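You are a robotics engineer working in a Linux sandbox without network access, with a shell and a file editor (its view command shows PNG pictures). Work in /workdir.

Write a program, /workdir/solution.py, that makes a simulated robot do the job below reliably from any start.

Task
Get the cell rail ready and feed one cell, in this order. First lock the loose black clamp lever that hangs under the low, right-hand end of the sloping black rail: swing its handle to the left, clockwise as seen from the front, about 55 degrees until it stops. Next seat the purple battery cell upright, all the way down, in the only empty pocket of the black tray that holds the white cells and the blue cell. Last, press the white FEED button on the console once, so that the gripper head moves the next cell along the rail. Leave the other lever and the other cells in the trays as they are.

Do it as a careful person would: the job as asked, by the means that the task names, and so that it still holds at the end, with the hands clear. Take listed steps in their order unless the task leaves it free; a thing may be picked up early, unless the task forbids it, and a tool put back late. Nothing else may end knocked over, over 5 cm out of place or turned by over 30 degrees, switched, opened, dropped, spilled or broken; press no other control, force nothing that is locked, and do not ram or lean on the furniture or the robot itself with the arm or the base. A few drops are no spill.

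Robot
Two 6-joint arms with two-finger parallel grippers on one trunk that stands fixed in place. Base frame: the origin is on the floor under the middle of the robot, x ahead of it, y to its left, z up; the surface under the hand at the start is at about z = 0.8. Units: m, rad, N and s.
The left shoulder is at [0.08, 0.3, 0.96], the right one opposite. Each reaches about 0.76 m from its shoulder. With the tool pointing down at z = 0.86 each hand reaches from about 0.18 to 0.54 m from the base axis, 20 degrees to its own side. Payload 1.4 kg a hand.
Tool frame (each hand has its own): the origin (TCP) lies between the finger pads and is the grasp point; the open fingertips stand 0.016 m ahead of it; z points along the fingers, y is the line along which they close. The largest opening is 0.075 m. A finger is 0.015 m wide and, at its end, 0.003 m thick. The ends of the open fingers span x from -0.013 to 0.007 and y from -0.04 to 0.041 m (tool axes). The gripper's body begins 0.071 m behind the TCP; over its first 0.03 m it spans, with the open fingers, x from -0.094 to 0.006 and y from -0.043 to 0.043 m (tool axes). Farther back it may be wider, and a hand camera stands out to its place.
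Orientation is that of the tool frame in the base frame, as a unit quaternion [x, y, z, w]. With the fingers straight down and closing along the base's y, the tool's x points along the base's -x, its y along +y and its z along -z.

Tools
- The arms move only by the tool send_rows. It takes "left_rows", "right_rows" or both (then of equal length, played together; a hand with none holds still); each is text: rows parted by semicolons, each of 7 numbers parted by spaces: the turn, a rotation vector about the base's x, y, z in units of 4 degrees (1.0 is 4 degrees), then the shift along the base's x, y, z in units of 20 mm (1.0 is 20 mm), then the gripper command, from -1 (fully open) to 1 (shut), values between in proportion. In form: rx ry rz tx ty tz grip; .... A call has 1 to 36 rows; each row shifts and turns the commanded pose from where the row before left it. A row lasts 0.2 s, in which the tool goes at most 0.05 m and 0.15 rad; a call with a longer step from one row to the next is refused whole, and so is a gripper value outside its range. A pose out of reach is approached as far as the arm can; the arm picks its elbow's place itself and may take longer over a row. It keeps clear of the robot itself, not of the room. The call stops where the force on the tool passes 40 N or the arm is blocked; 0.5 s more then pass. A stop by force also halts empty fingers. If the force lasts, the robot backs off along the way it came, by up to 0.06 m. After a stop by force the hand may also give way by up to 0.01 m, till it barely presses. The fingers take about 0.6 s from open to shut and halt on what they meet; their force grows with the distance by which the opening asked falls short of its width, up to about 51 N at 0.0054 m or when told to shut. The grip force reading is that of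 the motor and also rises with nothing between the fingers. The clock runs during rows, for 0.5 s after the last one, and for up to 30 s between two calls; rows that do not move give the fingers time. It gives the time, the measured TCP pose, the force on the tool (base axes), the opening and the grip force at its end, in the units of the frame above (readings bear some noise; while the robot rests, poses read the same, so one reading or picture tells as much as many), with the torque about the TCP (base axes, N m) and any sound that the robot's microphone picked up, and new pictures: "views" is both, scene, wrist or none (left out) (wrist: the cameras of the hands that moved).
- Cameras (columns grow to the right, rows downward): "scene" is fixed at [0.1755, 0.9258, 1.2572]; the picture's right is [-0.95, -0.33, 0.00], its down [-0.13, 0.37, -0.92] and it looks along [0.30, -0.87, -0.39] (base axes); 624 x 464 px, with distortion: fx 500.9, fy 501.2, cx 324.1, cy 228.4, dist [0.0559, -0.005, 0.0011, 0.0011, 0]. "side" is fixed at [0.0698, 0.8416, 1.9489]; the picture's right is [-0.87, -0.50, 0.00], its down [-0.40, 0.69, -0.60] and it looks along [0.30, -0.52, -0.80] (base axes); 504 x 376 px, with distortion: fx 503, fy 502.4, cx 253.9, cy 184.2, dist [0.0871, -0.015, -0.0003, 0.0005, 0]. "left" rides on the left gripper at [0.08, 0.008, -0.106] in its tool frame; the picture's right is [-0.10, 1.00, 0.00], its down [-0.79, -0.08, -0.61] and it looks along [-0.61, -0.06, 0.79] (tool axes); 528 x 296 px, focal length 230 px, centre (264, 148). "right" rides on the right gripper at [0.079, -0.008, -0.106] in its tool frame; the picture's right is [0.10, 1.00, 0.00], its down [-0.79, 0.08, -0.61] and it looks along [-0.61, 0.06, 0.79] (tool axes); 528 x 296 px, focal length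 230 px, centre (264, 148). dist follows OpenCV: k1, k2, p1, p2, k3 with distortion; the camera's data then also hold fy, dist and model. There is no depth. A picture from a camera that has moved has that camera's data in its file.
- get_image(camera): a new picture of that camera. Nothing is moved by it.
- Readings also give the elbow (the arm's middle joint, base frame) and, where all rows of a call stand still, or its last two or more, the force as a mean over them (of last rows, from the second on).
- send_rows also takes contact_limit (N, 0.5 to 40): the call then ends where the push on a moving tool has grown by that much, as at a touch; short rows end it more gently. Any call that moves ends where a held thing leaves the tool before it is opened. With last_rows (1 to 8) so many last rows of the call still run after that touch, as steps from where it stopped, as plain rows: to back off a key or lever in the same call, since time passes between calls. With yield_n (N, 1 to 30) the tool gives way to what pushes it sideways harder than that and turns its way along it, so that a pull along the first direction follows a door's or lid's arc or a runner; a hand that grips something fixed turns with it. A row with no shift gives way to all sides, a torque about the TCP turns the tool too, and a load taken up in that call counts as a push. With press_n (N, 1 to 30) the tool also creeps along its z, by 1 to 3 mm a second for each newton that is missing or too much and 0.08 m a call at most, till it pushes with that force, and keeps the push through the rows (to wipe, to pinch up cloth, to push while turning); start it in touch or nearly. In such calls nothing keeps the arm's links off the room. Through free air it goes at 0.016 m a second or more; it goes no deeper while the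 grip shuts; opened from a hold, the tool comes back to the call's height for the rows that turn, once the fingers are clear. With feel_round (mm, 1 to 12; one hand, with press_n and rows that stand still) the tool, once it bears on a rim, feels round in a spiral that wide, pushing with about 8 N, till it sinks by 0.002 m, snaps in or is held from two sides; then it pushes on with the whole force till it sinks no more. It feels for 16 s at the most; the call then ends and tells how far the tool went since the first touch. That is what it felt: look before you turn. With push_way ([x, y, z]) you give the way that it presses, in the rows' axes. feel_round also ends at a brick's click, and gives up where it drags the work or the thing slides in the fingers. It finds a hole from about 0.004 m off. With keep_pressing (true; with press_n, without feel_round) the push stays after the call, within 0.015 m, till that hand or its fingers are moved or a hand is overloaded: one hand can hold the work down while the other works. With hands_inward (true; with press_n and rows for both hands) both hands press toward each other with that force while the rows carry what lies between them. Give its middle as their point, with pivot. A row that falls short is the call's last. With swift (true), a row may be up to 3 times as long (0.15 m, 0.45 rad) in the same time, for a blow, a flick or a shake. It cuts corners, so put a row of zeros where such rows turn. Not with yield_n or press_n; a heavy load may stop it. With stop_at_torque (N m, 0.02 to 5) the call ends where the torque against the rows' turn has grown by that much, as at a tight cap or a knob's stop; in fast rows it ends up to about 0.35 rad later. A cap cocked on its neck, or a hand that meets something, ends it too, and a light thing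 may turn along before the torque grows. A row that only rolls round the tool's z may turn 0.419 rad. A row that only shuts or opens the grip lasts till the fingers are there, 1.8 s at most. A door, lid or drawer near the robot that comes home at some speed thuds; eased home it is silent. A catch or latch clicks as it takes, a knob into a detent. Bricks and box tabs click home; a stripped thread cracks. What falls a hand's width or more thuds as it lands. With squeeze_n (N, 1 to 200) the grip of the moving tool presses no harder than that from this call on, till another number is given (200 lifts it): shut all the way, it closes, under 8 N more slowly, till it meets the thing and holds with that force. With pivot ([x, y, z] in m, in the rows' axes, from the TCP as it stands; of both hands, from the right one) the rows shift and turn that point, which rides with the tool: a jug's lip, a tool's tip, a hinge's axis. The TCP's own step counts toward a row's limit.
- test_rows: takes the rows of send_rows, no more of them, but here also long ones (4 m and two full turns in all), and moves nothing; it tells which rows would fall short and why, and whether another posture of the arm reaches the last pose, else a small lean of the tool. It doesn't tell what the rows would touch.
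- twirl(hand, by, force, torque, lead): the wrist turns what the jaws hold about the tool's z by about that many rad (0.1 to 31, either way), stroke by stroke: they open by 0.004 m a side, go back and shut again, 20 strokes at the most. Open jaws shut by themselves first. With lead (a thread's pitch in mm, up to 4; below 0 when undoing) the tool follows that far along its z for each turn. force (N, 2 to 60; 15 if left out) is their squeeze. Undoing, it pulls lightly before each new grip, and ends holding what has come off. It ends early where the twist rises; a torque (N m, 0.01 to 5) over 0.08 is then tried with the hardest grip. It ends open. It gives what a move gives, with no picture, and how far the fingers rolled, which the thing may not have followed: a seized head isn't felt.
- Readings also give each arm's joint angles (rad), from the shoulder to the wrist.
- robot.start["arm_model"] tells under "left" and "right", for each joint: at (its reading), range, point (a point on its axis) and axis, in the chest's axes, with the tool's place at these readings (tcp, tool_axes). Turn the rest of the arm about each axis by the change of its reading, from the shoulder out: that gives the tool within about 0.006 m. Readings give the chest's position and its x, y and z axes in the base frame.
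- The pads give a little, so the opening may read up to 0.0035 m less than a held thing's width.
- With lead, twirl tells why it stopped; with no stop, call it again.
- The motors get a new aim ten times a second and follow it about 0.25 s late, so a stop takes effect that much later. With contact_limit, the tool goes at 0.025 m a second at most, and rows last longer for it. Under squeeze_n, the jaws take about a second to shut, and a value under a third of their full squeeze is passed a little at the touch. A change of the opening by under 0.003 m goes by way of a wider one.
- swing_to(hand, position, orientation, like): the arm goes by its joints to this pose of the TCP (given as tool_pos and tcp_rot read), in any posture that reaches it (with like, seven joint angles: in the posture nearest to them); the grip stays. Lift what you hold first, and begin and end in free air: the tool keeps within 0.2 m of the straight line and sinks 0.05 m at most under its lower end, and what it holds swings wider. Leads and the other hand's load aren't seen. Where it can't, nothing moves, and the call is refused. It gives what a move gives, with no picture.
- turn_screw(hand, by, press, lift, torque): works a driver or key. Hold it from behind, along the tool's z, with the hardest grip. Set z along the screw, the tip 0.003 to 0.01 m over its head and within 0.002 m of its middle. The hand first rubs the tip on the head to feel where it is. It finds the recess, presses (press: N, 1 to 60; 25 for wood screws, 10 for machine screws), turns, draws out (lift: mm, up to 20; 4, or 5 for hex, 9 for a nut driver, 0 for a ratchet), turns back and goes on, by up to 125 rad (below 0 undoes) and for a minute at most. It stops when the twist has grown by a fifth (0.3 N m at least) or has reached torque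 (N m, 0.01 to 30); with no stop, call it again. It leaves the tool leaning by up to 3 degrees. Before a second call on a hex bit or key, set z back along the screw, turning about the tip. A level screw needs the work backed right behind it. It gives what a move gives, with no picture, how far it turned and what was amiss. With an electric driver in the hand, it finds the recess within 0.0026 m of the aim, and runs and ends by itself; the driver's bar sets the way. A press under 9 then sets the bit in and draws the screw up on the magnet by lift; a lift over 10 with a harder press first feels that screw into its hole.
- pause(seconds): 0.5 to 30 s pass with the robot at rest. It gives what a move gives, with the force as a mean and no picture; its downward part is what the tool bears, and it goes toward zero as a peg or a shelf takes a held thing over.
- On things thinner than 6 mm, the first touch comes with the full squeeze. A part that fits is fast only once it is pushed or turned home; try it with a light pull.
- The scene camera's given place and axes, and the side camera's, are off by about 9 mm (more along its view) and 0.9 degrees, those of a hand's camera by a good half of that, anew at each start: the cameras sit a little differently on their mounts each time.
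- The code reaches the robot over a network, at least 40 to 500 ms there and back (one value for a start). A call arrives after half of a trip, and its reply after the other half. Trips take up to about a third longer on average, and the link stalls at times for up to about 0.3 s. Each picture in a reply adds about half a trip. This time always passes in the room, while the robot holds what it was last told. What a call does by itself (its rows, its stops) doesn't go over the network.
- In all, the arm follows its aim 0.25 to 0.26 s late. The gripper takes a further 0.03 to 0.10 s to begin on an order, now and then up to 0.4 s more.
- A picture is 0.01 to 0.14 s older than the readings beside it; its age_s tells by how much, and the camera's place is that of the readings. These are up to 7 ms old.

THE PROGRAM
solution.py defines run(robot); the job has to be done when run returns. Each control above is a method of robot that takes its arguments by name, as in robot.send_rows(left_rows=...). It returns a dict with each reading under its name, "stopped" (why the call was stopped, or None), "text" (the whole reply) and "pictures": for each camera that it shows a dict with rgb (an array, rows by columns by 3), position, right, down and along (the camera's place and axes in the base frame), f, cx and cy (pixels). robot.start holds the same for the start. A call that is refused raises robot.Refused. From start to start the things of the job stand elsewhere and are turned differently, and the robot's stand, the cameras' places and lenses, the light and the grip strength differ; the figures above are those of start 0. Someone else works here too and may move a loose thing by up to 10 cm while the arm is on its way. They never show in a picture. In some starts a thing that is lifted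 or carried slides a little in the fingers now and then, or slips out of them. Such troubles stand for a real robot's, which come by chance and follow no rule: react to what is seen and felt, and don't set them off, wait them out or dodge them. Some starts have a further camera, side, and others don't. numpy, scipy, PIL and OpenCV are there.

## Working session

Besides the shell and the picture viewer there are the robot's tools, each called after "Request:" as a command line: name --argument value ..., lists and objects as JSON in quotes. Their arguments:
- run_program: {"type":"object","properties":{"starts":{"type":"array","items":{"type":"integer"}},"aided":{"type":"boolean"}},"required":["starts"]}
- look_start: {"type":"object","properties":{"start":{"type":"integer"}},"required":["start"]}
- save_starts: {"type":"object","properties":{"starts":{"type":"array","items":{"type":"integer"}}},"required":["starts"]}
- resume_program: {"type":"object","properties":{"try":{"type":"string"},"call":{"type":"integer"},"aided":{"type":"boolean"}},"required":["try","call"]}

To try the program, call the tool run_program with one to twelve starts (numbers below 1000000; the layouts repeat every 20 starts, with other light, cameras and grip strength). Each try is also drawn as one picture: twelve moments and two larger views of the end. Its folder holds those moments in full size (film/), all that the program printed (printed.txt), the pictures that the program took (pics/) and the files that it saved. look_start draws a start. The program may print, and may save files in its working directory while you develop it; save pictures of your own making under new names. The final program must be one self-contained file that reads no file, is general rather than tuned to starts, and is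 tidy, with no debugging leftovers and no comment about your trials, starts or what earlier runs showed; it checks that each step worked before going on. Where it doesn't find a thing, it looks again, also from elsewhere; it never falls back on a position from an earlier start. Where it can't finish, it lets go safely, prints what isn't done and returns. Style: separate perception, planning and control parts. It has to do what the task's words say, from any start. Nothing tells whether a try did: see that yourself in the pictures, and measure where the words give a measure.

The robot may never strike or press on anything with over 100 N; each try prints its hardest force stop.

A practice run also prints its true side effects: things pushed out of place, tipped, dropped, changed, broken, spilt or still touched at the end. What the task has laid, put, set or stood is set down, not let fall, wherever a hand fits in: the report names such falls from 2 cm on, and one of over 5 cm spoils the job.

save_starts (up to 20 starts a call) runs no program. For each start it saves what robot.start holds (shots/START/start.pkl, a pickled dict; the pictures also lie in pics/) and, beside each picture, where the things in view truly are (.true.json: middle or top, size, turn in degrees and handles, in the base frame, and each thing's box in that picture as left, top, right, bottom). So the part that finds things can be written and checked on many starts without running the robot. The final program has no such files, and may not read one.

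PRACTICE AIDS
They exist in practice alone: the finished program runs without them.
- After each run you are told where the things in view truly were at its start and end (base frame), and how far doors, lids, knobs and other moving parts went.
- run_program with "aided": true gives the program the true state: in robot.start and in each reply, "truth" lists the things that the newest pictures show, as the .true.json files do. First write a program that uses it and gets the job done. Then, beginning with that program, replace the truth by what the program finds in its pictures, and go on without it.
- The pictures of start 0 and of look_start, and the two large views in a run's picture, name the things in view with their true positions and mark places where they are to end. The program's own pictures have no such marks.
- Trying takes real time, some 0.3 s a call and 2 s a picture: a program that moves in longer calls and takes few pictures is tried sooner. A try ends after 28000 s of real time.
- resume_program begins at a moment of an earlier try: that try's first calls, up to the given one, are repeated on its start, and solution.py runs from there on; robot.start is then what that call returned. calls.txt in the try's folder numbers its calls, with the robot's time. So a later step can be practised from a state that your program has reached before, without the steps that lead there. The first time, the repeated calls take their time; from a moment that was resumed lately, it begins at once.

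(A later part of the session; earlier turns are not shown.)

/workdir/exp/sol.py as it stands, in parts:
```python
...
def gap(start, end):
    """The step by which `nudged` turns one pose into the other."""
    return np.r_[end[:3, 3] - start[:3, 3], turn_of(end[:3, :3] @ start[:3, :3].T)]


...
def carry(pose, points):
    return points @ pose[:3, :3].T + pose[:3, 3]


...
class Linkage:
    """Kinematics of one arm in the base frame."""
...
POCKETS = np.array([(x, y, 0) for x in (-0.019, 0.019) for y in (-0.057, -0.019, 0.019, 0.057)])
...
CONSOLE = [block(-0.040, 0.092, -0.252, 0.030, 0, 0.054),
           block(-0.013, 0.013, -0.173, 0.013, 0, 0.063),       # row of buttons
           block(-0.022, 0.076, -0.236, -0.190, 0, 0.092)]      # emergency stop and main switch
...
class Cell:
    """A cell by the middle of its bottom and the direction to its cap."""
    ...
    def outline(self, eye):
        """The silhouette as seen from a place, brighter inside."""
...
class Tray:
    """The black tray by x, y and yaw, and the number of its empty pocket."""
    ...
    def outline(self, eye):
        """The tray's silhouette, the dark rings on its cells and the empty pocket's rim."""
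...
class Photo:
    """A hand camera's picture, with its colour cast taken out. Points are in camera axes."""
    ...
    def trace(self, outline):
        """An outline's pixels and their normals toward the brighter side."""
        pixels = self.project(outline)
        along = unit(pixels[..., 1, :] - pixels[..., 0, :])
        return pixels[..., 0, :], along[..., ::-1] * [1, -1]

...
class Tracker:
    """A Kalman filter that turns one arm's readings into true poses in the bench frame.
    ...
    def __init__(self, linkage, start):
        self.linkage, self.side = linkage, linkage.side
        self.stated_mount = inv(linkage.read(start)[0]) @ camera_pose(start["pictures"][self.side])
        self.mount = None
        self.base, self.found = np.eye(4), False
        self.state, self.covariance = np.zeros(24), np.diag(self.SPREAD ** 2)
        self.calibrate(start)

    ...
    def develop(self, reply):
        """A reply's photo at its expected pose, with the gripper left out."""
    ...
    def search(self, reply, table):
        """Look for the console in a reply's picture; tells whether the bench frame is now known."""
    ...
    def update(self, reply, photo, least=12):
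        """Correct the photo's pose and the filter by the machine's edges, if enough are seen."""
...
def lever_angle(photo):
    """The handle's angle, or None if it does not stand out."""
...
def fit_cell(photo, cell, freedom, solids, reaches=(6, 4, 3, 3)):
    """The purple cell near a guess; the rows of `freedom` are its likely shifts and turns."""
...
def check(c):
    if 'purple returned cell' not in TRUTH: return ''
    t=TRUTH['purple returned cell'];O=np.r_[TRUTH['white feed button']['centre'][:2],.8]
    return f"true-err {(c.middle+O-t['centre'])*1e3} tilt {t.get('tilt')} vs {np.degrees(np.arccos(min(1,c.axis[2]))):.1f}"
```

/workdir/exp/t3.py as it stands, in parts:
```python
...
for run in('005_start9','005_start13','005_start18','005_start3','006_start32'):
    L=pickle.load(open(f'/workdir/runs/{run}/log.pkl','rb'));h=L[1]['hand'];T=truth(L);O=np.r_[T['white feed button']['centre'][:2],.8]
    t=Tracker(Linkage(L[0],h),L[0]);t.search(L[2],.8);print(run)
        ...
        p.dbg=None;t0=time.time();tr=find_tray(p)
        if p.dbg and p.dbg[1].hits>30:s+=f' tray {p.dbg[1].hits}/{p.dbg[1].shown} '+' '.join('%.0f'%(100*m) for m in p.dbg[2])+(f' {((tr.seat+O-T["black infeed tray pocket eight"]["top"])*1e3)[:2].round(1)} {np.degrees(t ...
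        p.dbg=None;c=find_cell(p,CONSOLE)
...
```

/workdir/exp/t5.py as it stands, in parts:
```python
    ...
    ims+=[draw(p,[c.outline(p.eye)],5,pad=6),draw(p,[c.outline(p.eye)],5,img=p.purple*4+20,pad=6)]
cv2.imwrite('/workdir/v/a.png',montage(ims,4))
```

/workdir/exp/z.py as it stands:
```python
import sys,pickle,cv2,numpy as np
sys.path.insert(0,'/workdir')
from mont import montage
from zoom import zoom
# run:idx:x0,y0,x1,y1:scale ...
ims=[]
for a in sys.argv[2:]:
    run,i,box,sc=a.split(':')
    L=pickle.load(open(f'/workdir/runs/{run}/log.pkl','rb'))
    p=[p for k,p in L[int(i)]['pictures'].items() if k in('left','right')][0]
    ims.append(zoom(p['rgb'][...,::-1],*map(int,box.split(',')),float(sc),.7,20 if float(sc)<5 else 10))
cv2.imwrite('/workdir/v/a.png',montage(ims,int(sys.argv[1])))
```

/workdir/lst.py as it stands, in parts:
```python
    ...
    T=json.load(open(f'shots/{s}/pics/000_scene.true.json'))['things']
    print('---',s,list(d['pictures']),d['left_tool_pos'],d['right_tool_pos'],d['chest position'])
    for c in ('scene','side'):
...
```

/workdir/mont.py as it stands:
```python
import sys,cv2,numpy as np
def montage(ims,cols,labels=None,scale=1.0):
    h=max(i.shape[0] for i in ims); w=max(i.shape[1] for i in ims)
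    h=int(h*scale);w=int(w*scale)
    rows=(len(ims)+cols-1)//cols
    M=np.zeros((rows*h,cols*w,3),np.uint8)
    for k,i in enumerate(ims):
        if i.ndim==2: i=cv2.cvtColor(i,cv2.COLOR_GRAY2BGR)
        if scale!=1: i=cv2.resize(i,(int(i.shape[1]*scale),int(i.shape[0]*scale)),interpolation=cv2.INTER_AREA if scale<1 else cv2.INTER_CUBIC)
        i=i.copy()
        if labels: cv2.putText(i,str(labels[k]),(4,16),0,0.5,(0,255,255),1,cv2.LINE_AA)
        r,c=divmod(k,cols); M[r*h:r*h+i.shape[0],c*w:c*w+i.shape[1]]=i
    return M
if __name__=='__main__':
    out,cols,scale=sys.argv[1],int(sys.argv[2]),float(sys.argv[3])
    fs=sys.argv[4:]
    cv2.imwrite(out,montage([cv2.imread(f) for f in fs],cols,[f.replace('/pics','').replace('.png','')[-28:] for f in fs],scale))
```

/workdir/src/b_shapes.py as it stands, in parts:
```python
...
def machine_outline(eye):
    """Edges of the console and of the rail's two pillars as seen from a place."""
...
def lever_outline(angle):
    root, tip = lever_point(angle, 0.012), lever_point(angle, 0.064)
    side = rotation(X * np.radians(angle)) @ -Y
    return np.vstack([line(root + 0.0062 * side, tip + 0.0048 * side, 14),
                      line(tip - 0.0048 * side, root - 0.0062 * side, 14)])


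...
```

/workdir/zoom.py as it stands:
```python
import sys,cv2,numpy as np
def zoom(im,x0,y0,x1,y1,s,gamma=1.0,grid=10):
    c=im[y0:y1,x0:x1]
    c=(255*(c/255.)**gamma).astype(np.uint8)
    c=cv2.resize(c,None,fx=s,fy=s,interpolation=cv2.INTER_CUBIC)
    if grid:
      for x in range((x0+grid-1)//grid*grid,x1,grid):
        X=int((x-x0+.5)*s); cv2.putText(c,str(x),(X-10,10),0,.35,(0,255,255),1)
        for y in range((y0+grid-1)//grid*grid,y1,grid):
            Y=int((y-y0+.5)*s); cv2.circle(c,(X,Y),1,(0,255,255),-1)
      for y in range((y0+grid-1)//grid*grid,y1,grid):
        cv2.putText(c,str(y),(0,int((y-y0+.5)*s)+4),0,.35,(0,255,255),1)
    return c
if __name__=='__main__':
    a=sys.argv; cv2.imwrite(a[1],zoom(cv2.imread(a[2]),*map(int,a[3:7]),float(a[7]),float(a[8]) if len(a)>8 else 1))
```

```bash
cd /workdir && sed -n 4,24p runs/009_start4/out.txt | cut -c1-170; echo; sed -n 3,12p runs/009_start33/out.txt | cut -c1-170; echo; grep -v '^[0-9]' runs/009_start12/out.txt | head -42 | cut -c1-210; python3 exp/z.py 3 009_start4:17:0,0,528,296:1 009_start4:18:0,0,528,296:1 009_start33:5:0,0,528,296:1
```

```text
4 move<see_lever<lock_lever 10.7 at [ 171.8 -174.   190.5] err [1.8 1.  0.5] [0.  0.3 0. ] lag [ -2  -6  16 -17  -3  -2] w 35.9  
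5 move<swing_lever<lock_lever 14.2 at [ 234.6 -224.1  160.5] err [ 0.8 -1.6 -0.8] [ 0.1  0.2 -0.5] lag [ 0  2 -3  6 -5 -2] w 35.9  
6 move<swing_lever<lock_lever 16.5 at [ 279.3 -221.4  163.2] err [0.4 1.1 1.9] [ 0.2 -0.3 -0.1] lag [-2  0  4  0 -3 -3] w 35.9  
7 grip<swing_lever<lock_lever 18.1 at [ 279.8 -222.   162.1] err [0.9 0.5 0.8] [ 0.5 -0.4 -0.2] lag [ 0 -5  5  4 -3 -7] w 12.9  
8 turn_to_stop<swing_lever<lock_lever 23.1 at [ 279.8 -180.3  154.4] err [ 0.9 -2.1  2.3] [-0.2 -0.6 -0.5] lag [ 1 -1  1  8 -9 34] w 12.9  
9 turn_to_stop<swing_lever<lock_lever 24.6 at [ 279.6 -179.9  154.9] err [ 0.8 -2.3  2.7] [-0.8 -0.5 -0.6] lag [  0   0   2   3 -13  58] w 12.9  
10 swing_lever<lock_lever 26.2 at [ 279.7 -180.6  154.9] err [ 0.  -0.7 -0. ] [-0.2 -0.2 -0. ] lag [ 1  0 -2  5  1  3] w 12.9  
11 grip<swing_lever<lock_lever 27.7 at [ 279.6 -180.8  154.7] err [-0.1 -0.9 -0.2] [-0.2 -0.2 -0.1] lag [ 1  0 -3  6 -1  4] w 35.9  
12 move<swing_lever<lock_lever 30.9 at [ 208.5 -193.1  146.2] err [-0.3 -1.1 -3.8] [ 0.1 -0.  -0.4] lag [ 0 -7 -5 12 -7 -1] w 35.9  
13 move<see_lever<lock_lever 32.8 at [ 171.1 -178.7  185.5] err [ 1.1 -3.7 -4.5] [-0.4  0.1 -0.3] lag [ 2 -8 -4  7  0  4] w 35.9  
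14 move<lock_lever 36.5 at [ -81.1 -151.1  231.5] err [-1.1 -1.1  1.5] [ 0.1 -0.3  0.3] lag [ 3  9 -5  2  4  7] w 35.9  
15 move<travel<look_at 40.2 at [-25.8  52.7 195.7] err [1.1 2.2 2.7] [ 0.  -0.1 -0.3] lag [ -4 -11  29 -14   0  -7] w 0.0  
16 move<travel<look_at 44.8 at [-213.7  -78.3  157.7] err [-2.7  0.  -2.3] [0.2 0.3 0.2] lag [  2   6 -18   7   5   0] w 74.7  
grasp Cell(foot=array([-0.2,  0. ,  0. ]), axis=array([0., 0., 1.])) lean 19.999999999999996 yaw 50.69371298888909 0.05234970610820044
17 move<travel<pick_up 47.7 at [-250.    17.    88.5] err [-1.8 -5.4 -3.8] [-0.6  0.5 -0.4] lag [  4   0 -11  -1   2  -1] w 59.6  
seen (array([-246.2,   23.6,   35. ]), np.float64(0.0)) [(np.int64(34), np.int64(48)), (np.int64(19), np.int64(48))]
18 move<pick_up<seat_cell 50.1 at [-248.2   19.7   52.1] err [-0.8 -2.5 -0.2] [-0.4  0.3 -0.2] lag [  1   1   0 -11  -1  -2] w 59.6  
seen None [(np.int64(25), np.int64(48)), (np.int64(18), np.int64(48))]
19 move<travel<look_at 53.2 at [-257.5   23.4  186.6] err [0.3 2.  1.5] [ 0.7  0.2 -0.2] lag [ 5 -1  5  1 10  1] w 74.7  
grasp Cell(foot=array([-0.2,  0. ,  0. ]), axis=array([0., 0., 1.])) lean 19.999999999999996 yaw 50.721177621351764 0.05234970610820044
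20 move<travel<pick_up 56.0 at [-247.5   21.2   91.5] err [ 1.  -0.2 -0.8] [-0.4 -0.3 -0.1] lag [  0  -4   6  -4 -10  -2] w 59.6  

3 move<lock_lever 7.8 at [  78.  -169.6  198.8] err [-2.   0.4 -1.2] [-0.   0.6  0. ] lag [  1   0   1 -11   3   0] w 36.0  
4 move<see_lever<lock_lever 9.9 at [ 169.2 -174.9  191. ] err [-0.8  0.1  1. ] [-0.  -0.  -0.1] lag [-2  6 -6  1 -6 -1] w 36.0  
5 move<swing_lever<lock_lever 12.6 at [ 233.  -176.9  155.2] err [-0.9 -0.6  2.5] [-0.2 -0.4  0.1] lag [ 2  5 -3  0  4  3] w 36.0  
6 move<swing_lever<lock_lever 14.7 at [ 279.  -176.4  154.8] err [ 0.2 -0.1  2.1] [-0.3 -0.5  0.1] lag [ 0  2 -4 11  2  4] w 36.0  
7 grip<swing_lever<lock_lever 16.1 at [ 278.8 -176.2  153.5] err [-0.1  0.2  0.8] [-0.3 -0.2 -0.1] lag [-1  1 -2 -1 -4  3] w 0.0  
8 swing_lever<lock_lever 17.6 at [ 279.2 -177.1  154.2] err [ 0.4 -0.9  0.7] [ 0.2 -0.  -0. ] lag [ 2 -2  7 -4  2 -3] w 0.0  
9 grip<swing_lever<lock_lever 19.0 at [ 279.4 -176.4  153.5] err [ 0.6 -0.3 -0. ] [0.1 0.1 0. ] lag [ 1 -4  9 -6  1 -2] w 36.0  
10 move<swing_lever<lock_lever 22.2 at [ 210.8 -188.9  155.7] err [2.  3.1 5.7] [ 0.5 -1.3  0.2] lag [ -4  -2   4  21  -1 -10] w 36.0  
11 move<see_lever<lock_lever 24.2 at [ 168.9 -175.9  182.7] err [-1.1 -0.9 -7.3] [-0.2  0.9 -0. ] lag [ 0 -8 -3 -3 -3  5] w 36.0  
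12 move<swing_lever<lock_lever 26.9 at [ 233.  -175.   153.2] err [-0.8 -0.6 -0.2] [-0.1  0.5  0. ] lag [  1   5  -1 -13   1   1] w 36.0  

marks [15.  -9.6]
grasp Cell(foot=array([-0.3, -0.1,  0. ]), axis=array([0.9, 0.4, 0. ])) lean 55.0 yaw 24.884980606385557 0.05414358753417567
seen (array([-244.8,  -97.6,   10.4]), np.float64(25.24782550131373)) [(np.int64(30), np.int64(48)), (np.int64(41), np.int64(48))]
seen (array([-244.6,  -97.7,   10.4]), np.float64(25.387620278506567)) [(np.int64(25), np.int64(48)), (np.int64(38), np.int64(48))]
seen (array([-244.7,  -98.2,   10.4]), np.float64(25.36370777308133)) [(np.int64(16), np.int64(48)), (np.int64(36), np.int64(48))]
seen None [(np.int64(16), np.int64(48)), (np.int64(33), np.int64(48))]
marks [ 15.  -11.2]
grasp Cell(foot=array([-0.3, -0.1,  0. ]), axis=array([0.9, 0.4, 0. ])) lean 55.0 yaw 24.958011655879545 0.05414358753417567
seen (array([-245.7,  -98.3,   10.4]), np.float64(25.09665175509765)) [(np.int64(28), np.int64(48)), (np.int64(42), np.int64(48))]
seen (array([-245.2,  -98.2,   10.4]), np.float64(25.17924619019359)) [(np.int64(36), np.int64(48)), (np.int64(39), np.int64(48))]
seen (array([-245.3,  -98.8,   10.4]), np.float64(25.02813810269541)) [(np.int64(26), np.int64(48)), (np.int64(37), np.int64(48))]
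seen (array([-245.3,  -98.5,   10.4]), np.float64(25.084417669995236)) [(np.int64(14), np.int64(48)), (np.int64(39), np.int64(48))]
hold [32.6 -0.  46.4] 55.9 [(24, 31, 0.5), (24, 31, 0.4), (26, 30, 0.9)] foot [-277.1 -113.1   10.6] true-err [-2.5 -0.2 -0.4] tilt 90 vs 90.0
hold [32.8 -0.1 45.7] 56.0 [(25, 31, 1.4), (27, 31, 1.4), (25, 30, 0.7)] foot [-268.5 -111.6   42.7] true-err [-1.9 -0.6  0.9] tilt 88 vs 88.1
hold [32.9 -0.3 45.5] 56.0 [(21, 31, 0.5), (21, 31, 0.7), (22, 30, 1.0)] foot [-145.7 -101.2   44.1] true-err [ 4.6 -0.1  1.1] tilt 1 vs 0.5
hold [32.8 -0.3 45.4] 56.0 [(19, 31, 0.3), (20, 31, 0.1), (21, 31, 0.5)] foot [-172.8 -104.3    1.6] true-err [4.4 1.  0.5] tilt 6 vs 5.2
grasp Cell(foot=array([-0.2, -0.1,  0. ]), axis=array([0., 0., 1.])) lean 19.999999999999996 yaw 3.5603625625451865 0.05234970610820044
seen (array([-196.6, -106.8,   35. ]), np.float64(0.0)) [(np.int64(42), np.int64(48)), (np.int64(26), np.int64(48))]
seen None [(np.int64(2), np.int64(35)), (np.int64(3), np.int64(48))]
grasp Cell(foot=array([-0.2, -0.1,  0. ]), axis=array([0., 0., 1.])) lean 19.999999999999996 yaw 3.5753108597562284 0.05234970610820044
seen (array([-196.6, -106.4,   35. ]), np.float64(0.0)) [(np.int64(40), np.int64(48)), (np.int64(24), np.int64(48))]
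seen (array([-195.6, -106.1,   35. ]), np.float64(0.0)) [(np.int64(37), np.int64(48)), (np.int64(15), np.int64(48))]
seen (array([-195.5, -106.2,   35. ]), np.float64(0.0)) [(np.int64(37), np.int64(48)), (np.int64(13), np.int64(48))]
seen (array([-195.9, -106.9,   35. ]), np.float64(0.0)) [(np.int64(36), np.int64(48)), (np.int64(20), np.int64(48))]
hold [ 8.7  0.9 65.1] 18.6 [(24, 30, 1.4), (22, 29, 1.1), (22, 30, 0.7)] foot [-195.5 -105.9    0.3] true-err [1.5 0.7 0.3] tilt 1 vs 0.6
hold [ 8.6  0.8 65.2] 18.6 [(21, 29, 0.2), (22, 29, 0.2), (22, 30, 0.8)] foot [-204.4 -107.2   32.9] true-err [1.3 0.5 0.9] tilt 1 vs 1.2
hold [ 5.8  0.5 74.1] 10.7 [(20, 29, 1.7), (16, 30, 0.5), (24, 33, 1.7)] foot [-108.5   80.2   41.4] true-err [ 2.5  2.1 -7.9] tilt 2 vs 6.8
tray [-106.3   82.9    3. ] miss [ 2.3  2.7 -9.4]
hold [ 5.8  0.4 72.9] 9.4 [(19, 33, 0.4), (18, 33, 0.3), (21, 34, 0.5)] foot [-113.6   78.8   39.1] true-err [-0.7  1.1 -7.9] tilt 10 vs 0.4
tray [-106.5   82.8    3. ] miss [ 7.2  4.  -7.1]
hold [ 5.8  0.4 72.9] 9.4 [(19, 33, 0.3), (16, 33, 0.5), (16, 33, 0.5)] foot [-111.9   79.8   38.9] true-err [-0.4  0.2 -7.1] tilt 11 vs 1.2
tray [-106.3   82.9    3. ] miss [ 5.6  3.1 -6.9]
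hold [ 5.8  0.  72.9] 9.4 [(21, 33, 0.4), (21, 33, 0.5), (24, 34, 1.3)] foot [-113.6   78.4   34.8] true-err [-0.8  0.9 -7.2] tilt 11 vs 1.6
tray [-106.4   82.8    3. ] miss [ 7.2  4.4 -2.8]
hold [ 5.9  0.2 72.6] 9.4 [(19, 33, 0.5), (24, 33, 0.4), (24, 34, 0.2)] foot [-114.    78.2   35.5] true-err [-1.1  0.8 -7.5] tilt 11 vs 1.7
tray [-106.5   82.8    3. ] miss [ 7.5  4.6 -3.5]
hold [ 6.   0.1 72.6] 9.4 [(20, 33, 0.3), (22, 33, 0.3), (24, 34, 0.6)] foot [-114.2   78.    37.9] true-err [-0.3  0.5 -7.1] tilt 11 vs 1.7
tray [-106.6   82.7    3. ] miss [ 7.6  4.7 -5.9]
hold [ 6.   0.1 72.6] 9.4 [(18, 27, 0.6), (17, 27, 0.7), (17, 28, 0.6)] foot [-120.3   74.9   22.3] true-err [-0.9  0.7 -7.7] tilt 12 vs 2.6
hold [ 6.1  0.1 72.6] 9.4 [(22, 34, 0.2), (20, 33, 0.1), (22, 34, 0.8)] foot [-118.1   76.    46.6] true-err [-0.8  0.7 -7.5] tilt 12 vs 2.4
tray [-106.9   82.8    3. ] miss [ 11.2   6.8 -14.6]
hold [ 6.3  0.5 71.9] 9.5 [(18, 33, 0.5), (22, 33, 0.7), (25, 33, 0.8)] foot [-113.7   79.    39.8] true-err [-0.8  0.3 -7.3] tilt 11 vs 1.6
```

```bash
cd /workdir && cat > exp/lib.py <<'P'
from sol import *
import pickle,time,sys,glob
sys.path.insert(0,'/workdir')
from mont import montage
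np.set_printoptions(precision=1,suppress=True,linewidth=200)
def things(r):
    t=r.get('truth',[]);return {x['name']:x for x in (t if isinstance(t,list) else t['things'])}
def load(run):
    L=pickle.load(open(f'/workdir/runs/{run}/log.pkl','rb'));P={};T={}
    for i,r in enumerate(L):
        T={**T,**things(r)}
        if r.get('cam') is None: continue
        h=r['hand'];p=Photo(r['pictures'][h]);p.pose=r['cam'];p.covered=np.unpackbits(r['covered']).reshape(296,528).copy();p.rgb=r['pictures'][h]['rgb'];p.T=T;p.now=things(r);p.r=r;p.tool=r['pose'];p.who=r['who']
        if T: p.O=np.r_[T['white feed button']['centre'][:2],.8]
        if "black infeed tray pocket eight" in T: p.tray=Tray(np.r_[(T["black infeed tray pocket eight"]["top"]-p.O-POCKETS[4])[:2],0],4)
        P[i]=p
    return P
def draw(p,outs,s=4,box=None,img=None,pad=15):
    rgb=p.rgb if img is None else np.repeat(np.clip(img,0,255)[...,None],3,2)
    im=cv2.resize((255*(rgb[...,::-1]/255.)**.8).astype(np.uint8),None,fx=s,fy=s,interpolation=cv2.INTER_CUBIC);A=[]
    for o,col in zip(outs,((0,0,255),(0,255,0),(255,255,0))):
        px,n=p.trace(carry(inv(p.pose),o));A.append(px)
        for a,b in zip(px,n):
            f=lambda q:tuple(int(round(16*((v+.5)*s-.5))) for v in np.clip(q,-999,999))
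            cv2.circle(im,f(a),18,col,-1,cv2.LINE_AA,4)
    if box is None: A=np.vstack(A);box=np.r_[A.min(0)-pad,A.max(0)+pad].clip(0,[527,295,528,296]).astype(int)
    return im[box[1]*s:box[3]*s,box[0]*s:box[2]*s]
def save(ims,cols,lab=None): cv2.imwrite('/workdir/v/a.png',montage(ims,cols,lab))
P
grep -n -B1 -A0 'hold \[ 5.8  0.5\|hold \[ 8.6  0.8\|int64(2), np.int64(35\|^marks' runs/009_start12/out.txt | cut -c1-150 | head -20; cd exp; python3 - <<'P'
from lib import *
P=load('009_start4');ims=[]
for i in(17,18):
    p=P[i];c=Cell(np.array(p.T['purple returned cell']['centre'])-p.O-.035*Z,Z);c,f=fit_cell(p,c,np.diag([0.02, 0.02, 0, 0, 0, 0.3])[[0, 1]],CONSOLE)
    ims+=[draw(p,[c.outline(p.eye)],5),draw(p,[c.outline(p.eye)],5,img=p.purple*5+20)]
save(ims,4)
P
```

```text
19-19 move<travel<look_at 51.4 at [-276.9 -153.8  111.9] err [-2.  -0.6 26. ] [-0.2  0.   0. ] lag [  -2   30   92 -120   -2    3] w 74.8  
20:marks [15.  -9.6]
--
31-25 move<travel<look_at 68.8 at [-269.2 -155.8  109.8] err [ 4.6 -2.6 23.8] [ 0.  -0.7 -0.1] lag [  8  11  89 -89   6  11] w 74.8  
32:marks [ 15.  -11.2]
--
60-42 move<pick_up<seat_cell 110.4 at [-208.8 -106.6   65.2] err [-10.3   0.4  12.9] [-0.   1.3  0. ] lag [ -5  50  20 -93  -3  -3] w 60.0  
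61:seen None [(np.int64(2), np.int64(35)), (np.int64(3), np.int64(48))]
--
75-50 move<pick_up<seat_cell 127.9 at [-215.7 -108.8   97.7] err [-7.7 -1.1 12.9] [-0.   1.2 -0.1] lag [  3  33  34 -87   0   3] w 20.2  
76:hold [ 8.6  0.8 65.2] 18.6 [(21, 29, 0.2), (22, 29, 0.2), (22, 30, 0.8)] foot [-204.4 -107.2   32.9] true-err [1.3 0.5 0.9] tilt 1 vs 1.2
77-51 move<travel<deliver 132.0 at [-124.    74.2  113.8] err [-6.  -3.5  6.3] [-0.9  0.8  0.3] lag [  1  11  15 -51  -2   3] w 20.2  
78:hold [ 5.8  0.5 74.1] 10.7 [(20, 29, 1.7), (16, 30, 0.5), (24, 33, 1.7)] foot [-108.5   80.2   41.4] true-err [ 2.5  2.1 -7.9] tilt 2 vs 6.8
--
461-209 move<travel<look_at 479.3 at [-153.3  -53.9   94.9] err [-8.9 -0.5  9. ] [-0.3  1.2  0.2] lag [ -1  24  18 -63  -1   0] w 75.0  
462:marks [ 15.  -11.6]
--
465-212 move<travel<look_at 487.6 at [-152.5  -55.6   95.2] err [-7.9 -2.4  9.2] [-0.3  0.9 -0.1] lag [ -2  27  14 -60   0  -1] w 75.0  
466:marks [ 15.  -15.6]
--
```

View /workdir/v/a.png

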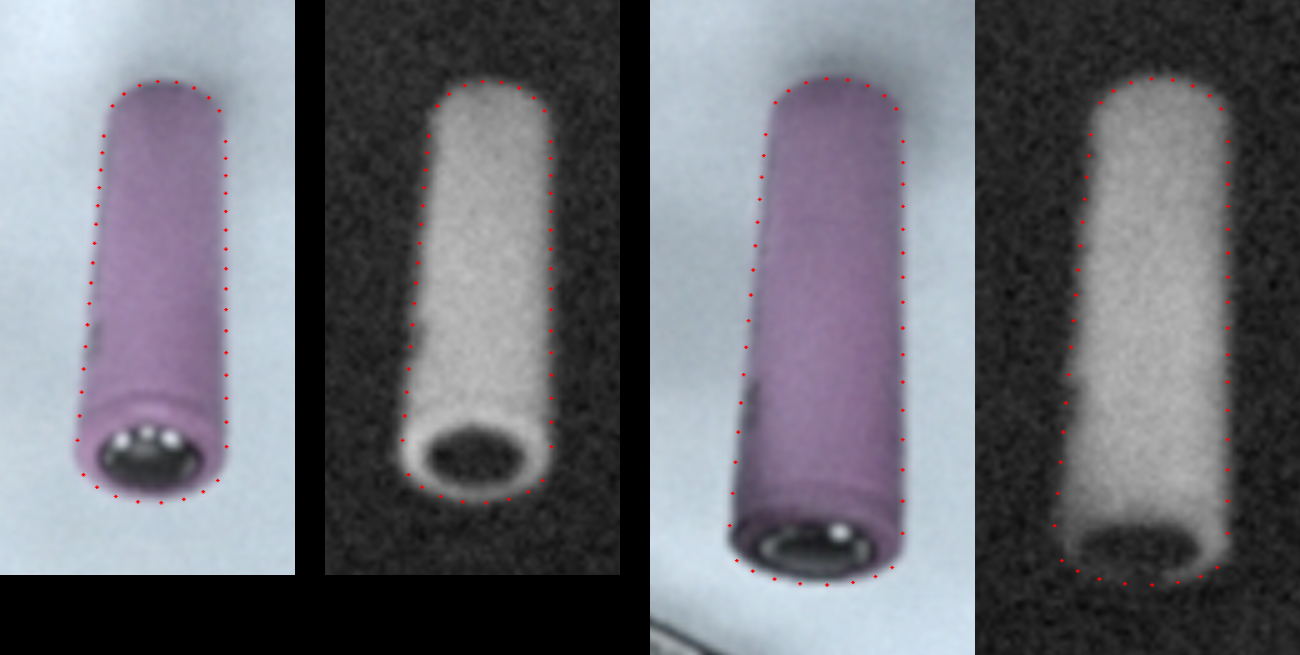

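```bash
cd /workdir && grep '^1[6-9] \|^2[0-3] ' runs/009_start12/out.txt | cut -c1-150; cd exp; python3 - <<'P'
from lib import *
P=load('009_start12')
for i in(17,18,19):
    t=P[i].r['text'];print(i,t[:t.index('left_tool_pos')][:500],P[i].r['right_joint angles'],[k for k in P[i].r if k not in P[16].r])
Q=load('009_start33')
a=lever_angle(Q[4]);print(a,Q[4].dbg[1][::4].round(1))
save([P[17].rgb[...,::-1],P[18].rgb[...,::-1],P[19].rgb[...,::-1],P[51].rgb[...,::-1],P[42].rgb[...,::-1],draw(Q[4],[lever_outline(a),lever_outline(-38)],3,box=(150,40,326,138))],3)
P
```

```text
16 move<travel<look_at 41.3 at [-15.1  86.8 166.2] err [-1.3 -0.6  0.9] [-0.4 -0.2 -0.2] lag [ -1   8 -11   6  -2  -2] w 0.0  
17 move<travel<look_at 45.0 at [-126.3   85.8  165. ] err [ 1.1  0.  -0.3] [-0.4  0.3 -0.1] lag [ 2 -3  7 -9 -2 -1] w 0.0  
18 move<travel<look_at 49.1 at [-213.6  -72.8  160.4] err [-1.1  0.9  0.7] [ 0.3 -0.1  0.3] lag [ 0  6 -5 -1  3  2] w 74.8  
19 move<travel<look_at 51.4 at [-276.9 -153.8  111.9] err [-2.  -0.6 26. ] [-0.2  0.   0. ] lag [  -2   30   92 -120   -2    3] w 74.8  
20 move<travel<pick_up 55.5 at [-232.4  -91.1   73.1] err [-7.2 -1.1 16.7] [0.4 0.  0.1] lag [  3  63 -25 -37   3   6] w 60.0  
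21 move<pick_up<seat_cell 58.2 at [-236.1  -91.3   32.3] err [-8.2 -1.6 15.9] [0.  0.2 0. ] lag [ -1  61 -34 -29   2  -1] w 60.0  
22 move<pick_up<seat_cell 60.1 at [-228.7  -90.4   32. ] err [-1.1 -0.7 15.6] [ 0.3 -0.5  0.1] lag [  1  50  -6 -34   1   7] w 60.0  
23 move<pick_up<seat_cell 61.9 at [-228.5  -90.5   31.8] err [-0.8 -0.4 15.4] [ 0.3 -0.6  0.1] lag [  1  50  -6 -32   0   0] w 60.0  
17 time_s: 45.0
 [0.571, 0.344, 0.0, 1.457, 1.026, 1.538, -0.063] []
18 time_s: 49.1
 [0.187, 0.031, 0.0, 1.871, 1.183, 1.557, 0.038] []
19 time_s: 51.4
 [-0.22, -0.548, 0.0, 2.489, 0.812, 1.478, -0.23] ['right hand out of reach, approached as far as the arm can']
19.5 [0.2 0.3 0.3 0.4 0.3 0.3 0.3 0.3 0.1 0.2 0.1 0.1 0.2 0.2 0.1 0.1 0.  0.  0.  0.  0.  0.  0.  0.1 0.2 0.  0.  0.1 0.1 0.6 0.4 0.7 1.9 2.8 3.4 3.5 3.2 2.8 2.4 2.3]
```

View /workdir/v/a.png

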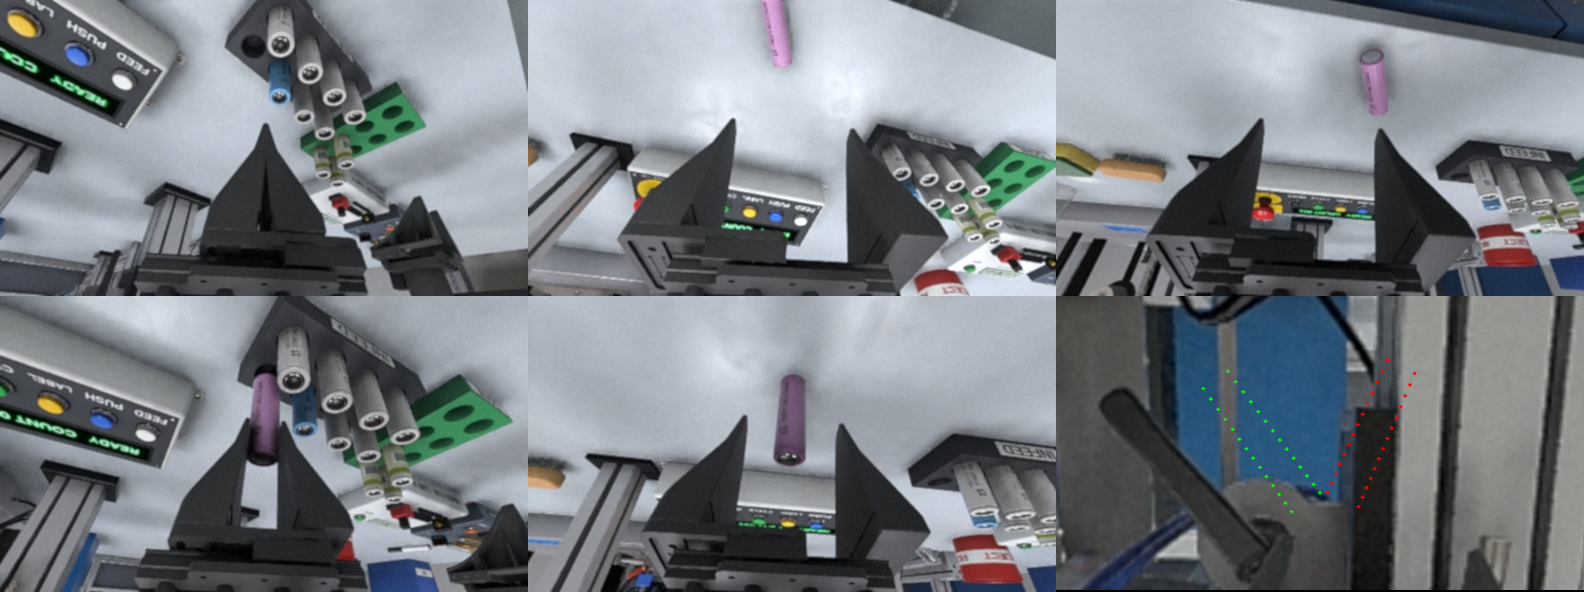

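```bash
cd /workdir/exp; python3 - <<'P'
from lib import *
L=pickle.load(open('/workdir/runs/009_start33/log.pkl','rb'))
t=Tracker(Linkage(L[0],'right'),L[0]);print(gap(t.stated_mount,t.mount)*1e3)
print(t.search(L[1],.8),t.fit.hits,t.fit.shown);ims=[]
for i in(1,2,3,4):
    p=t.develop(L[i]);p.rgb=L[i]['pictures']['right']['rgb'];ok=t.update(L[i],p);print(i,ok,t.fit.hits,t.fit.shown,t.fit.values*1e3,t.state[:12]*1e3,np.sqrt(np.diag(t.spread))*1e3)
    ims.append(draw(p,[machine_outline(p.eye)],2,box=(100,0,480,200)))
save(ims,2)
P
```

```text
[ 2.5  3.6 -2.  -3.5 -8.6 -1.3]
True 110 235
1 True 108 234 [ 0.4 -0.1 -0.1 -0.4 -1.1  0.8] [-12.    6.7   6.4  -3.1  -1.3 -29.1   0.2  -2.   -1.6 -10.4  20.6  -9.3] [1.3 1.2 1.3 5.3 4.5 3.9]
2 False 65 241 [ 0.8 -1.   1.9  7.2  5.6 -2. ] [-12.    6.7   6.4  -3.1  -1.3 -29.1   0.2  -2.   -1.6 -10.4  20.6  -9.3] [2.6 1.4 1.5 4.9 4.1 3.9]
3 False 22 104 [-2.7 -0.3 -0.3 -0.5  2.5 -6.6] [-12.    6.7   6.4  -3.1  -1.3 -29.1   0.2  -2.   -1.6 -10.4  20.6  -9.3] [ 6.6  2.7  1.4  5.8  6.3 11.9]
4 False 7 28 [-2.1  0.2  0.6 -0.8 -0.1 -5.1] [-12.    6.7   6.4  -3.1  -1.3 -29.1   0.2  -2.   -1.6 -10.4  20.6  -9.3] [ 9.3  3.1  2.8  7.2  8.1 20.8]
```

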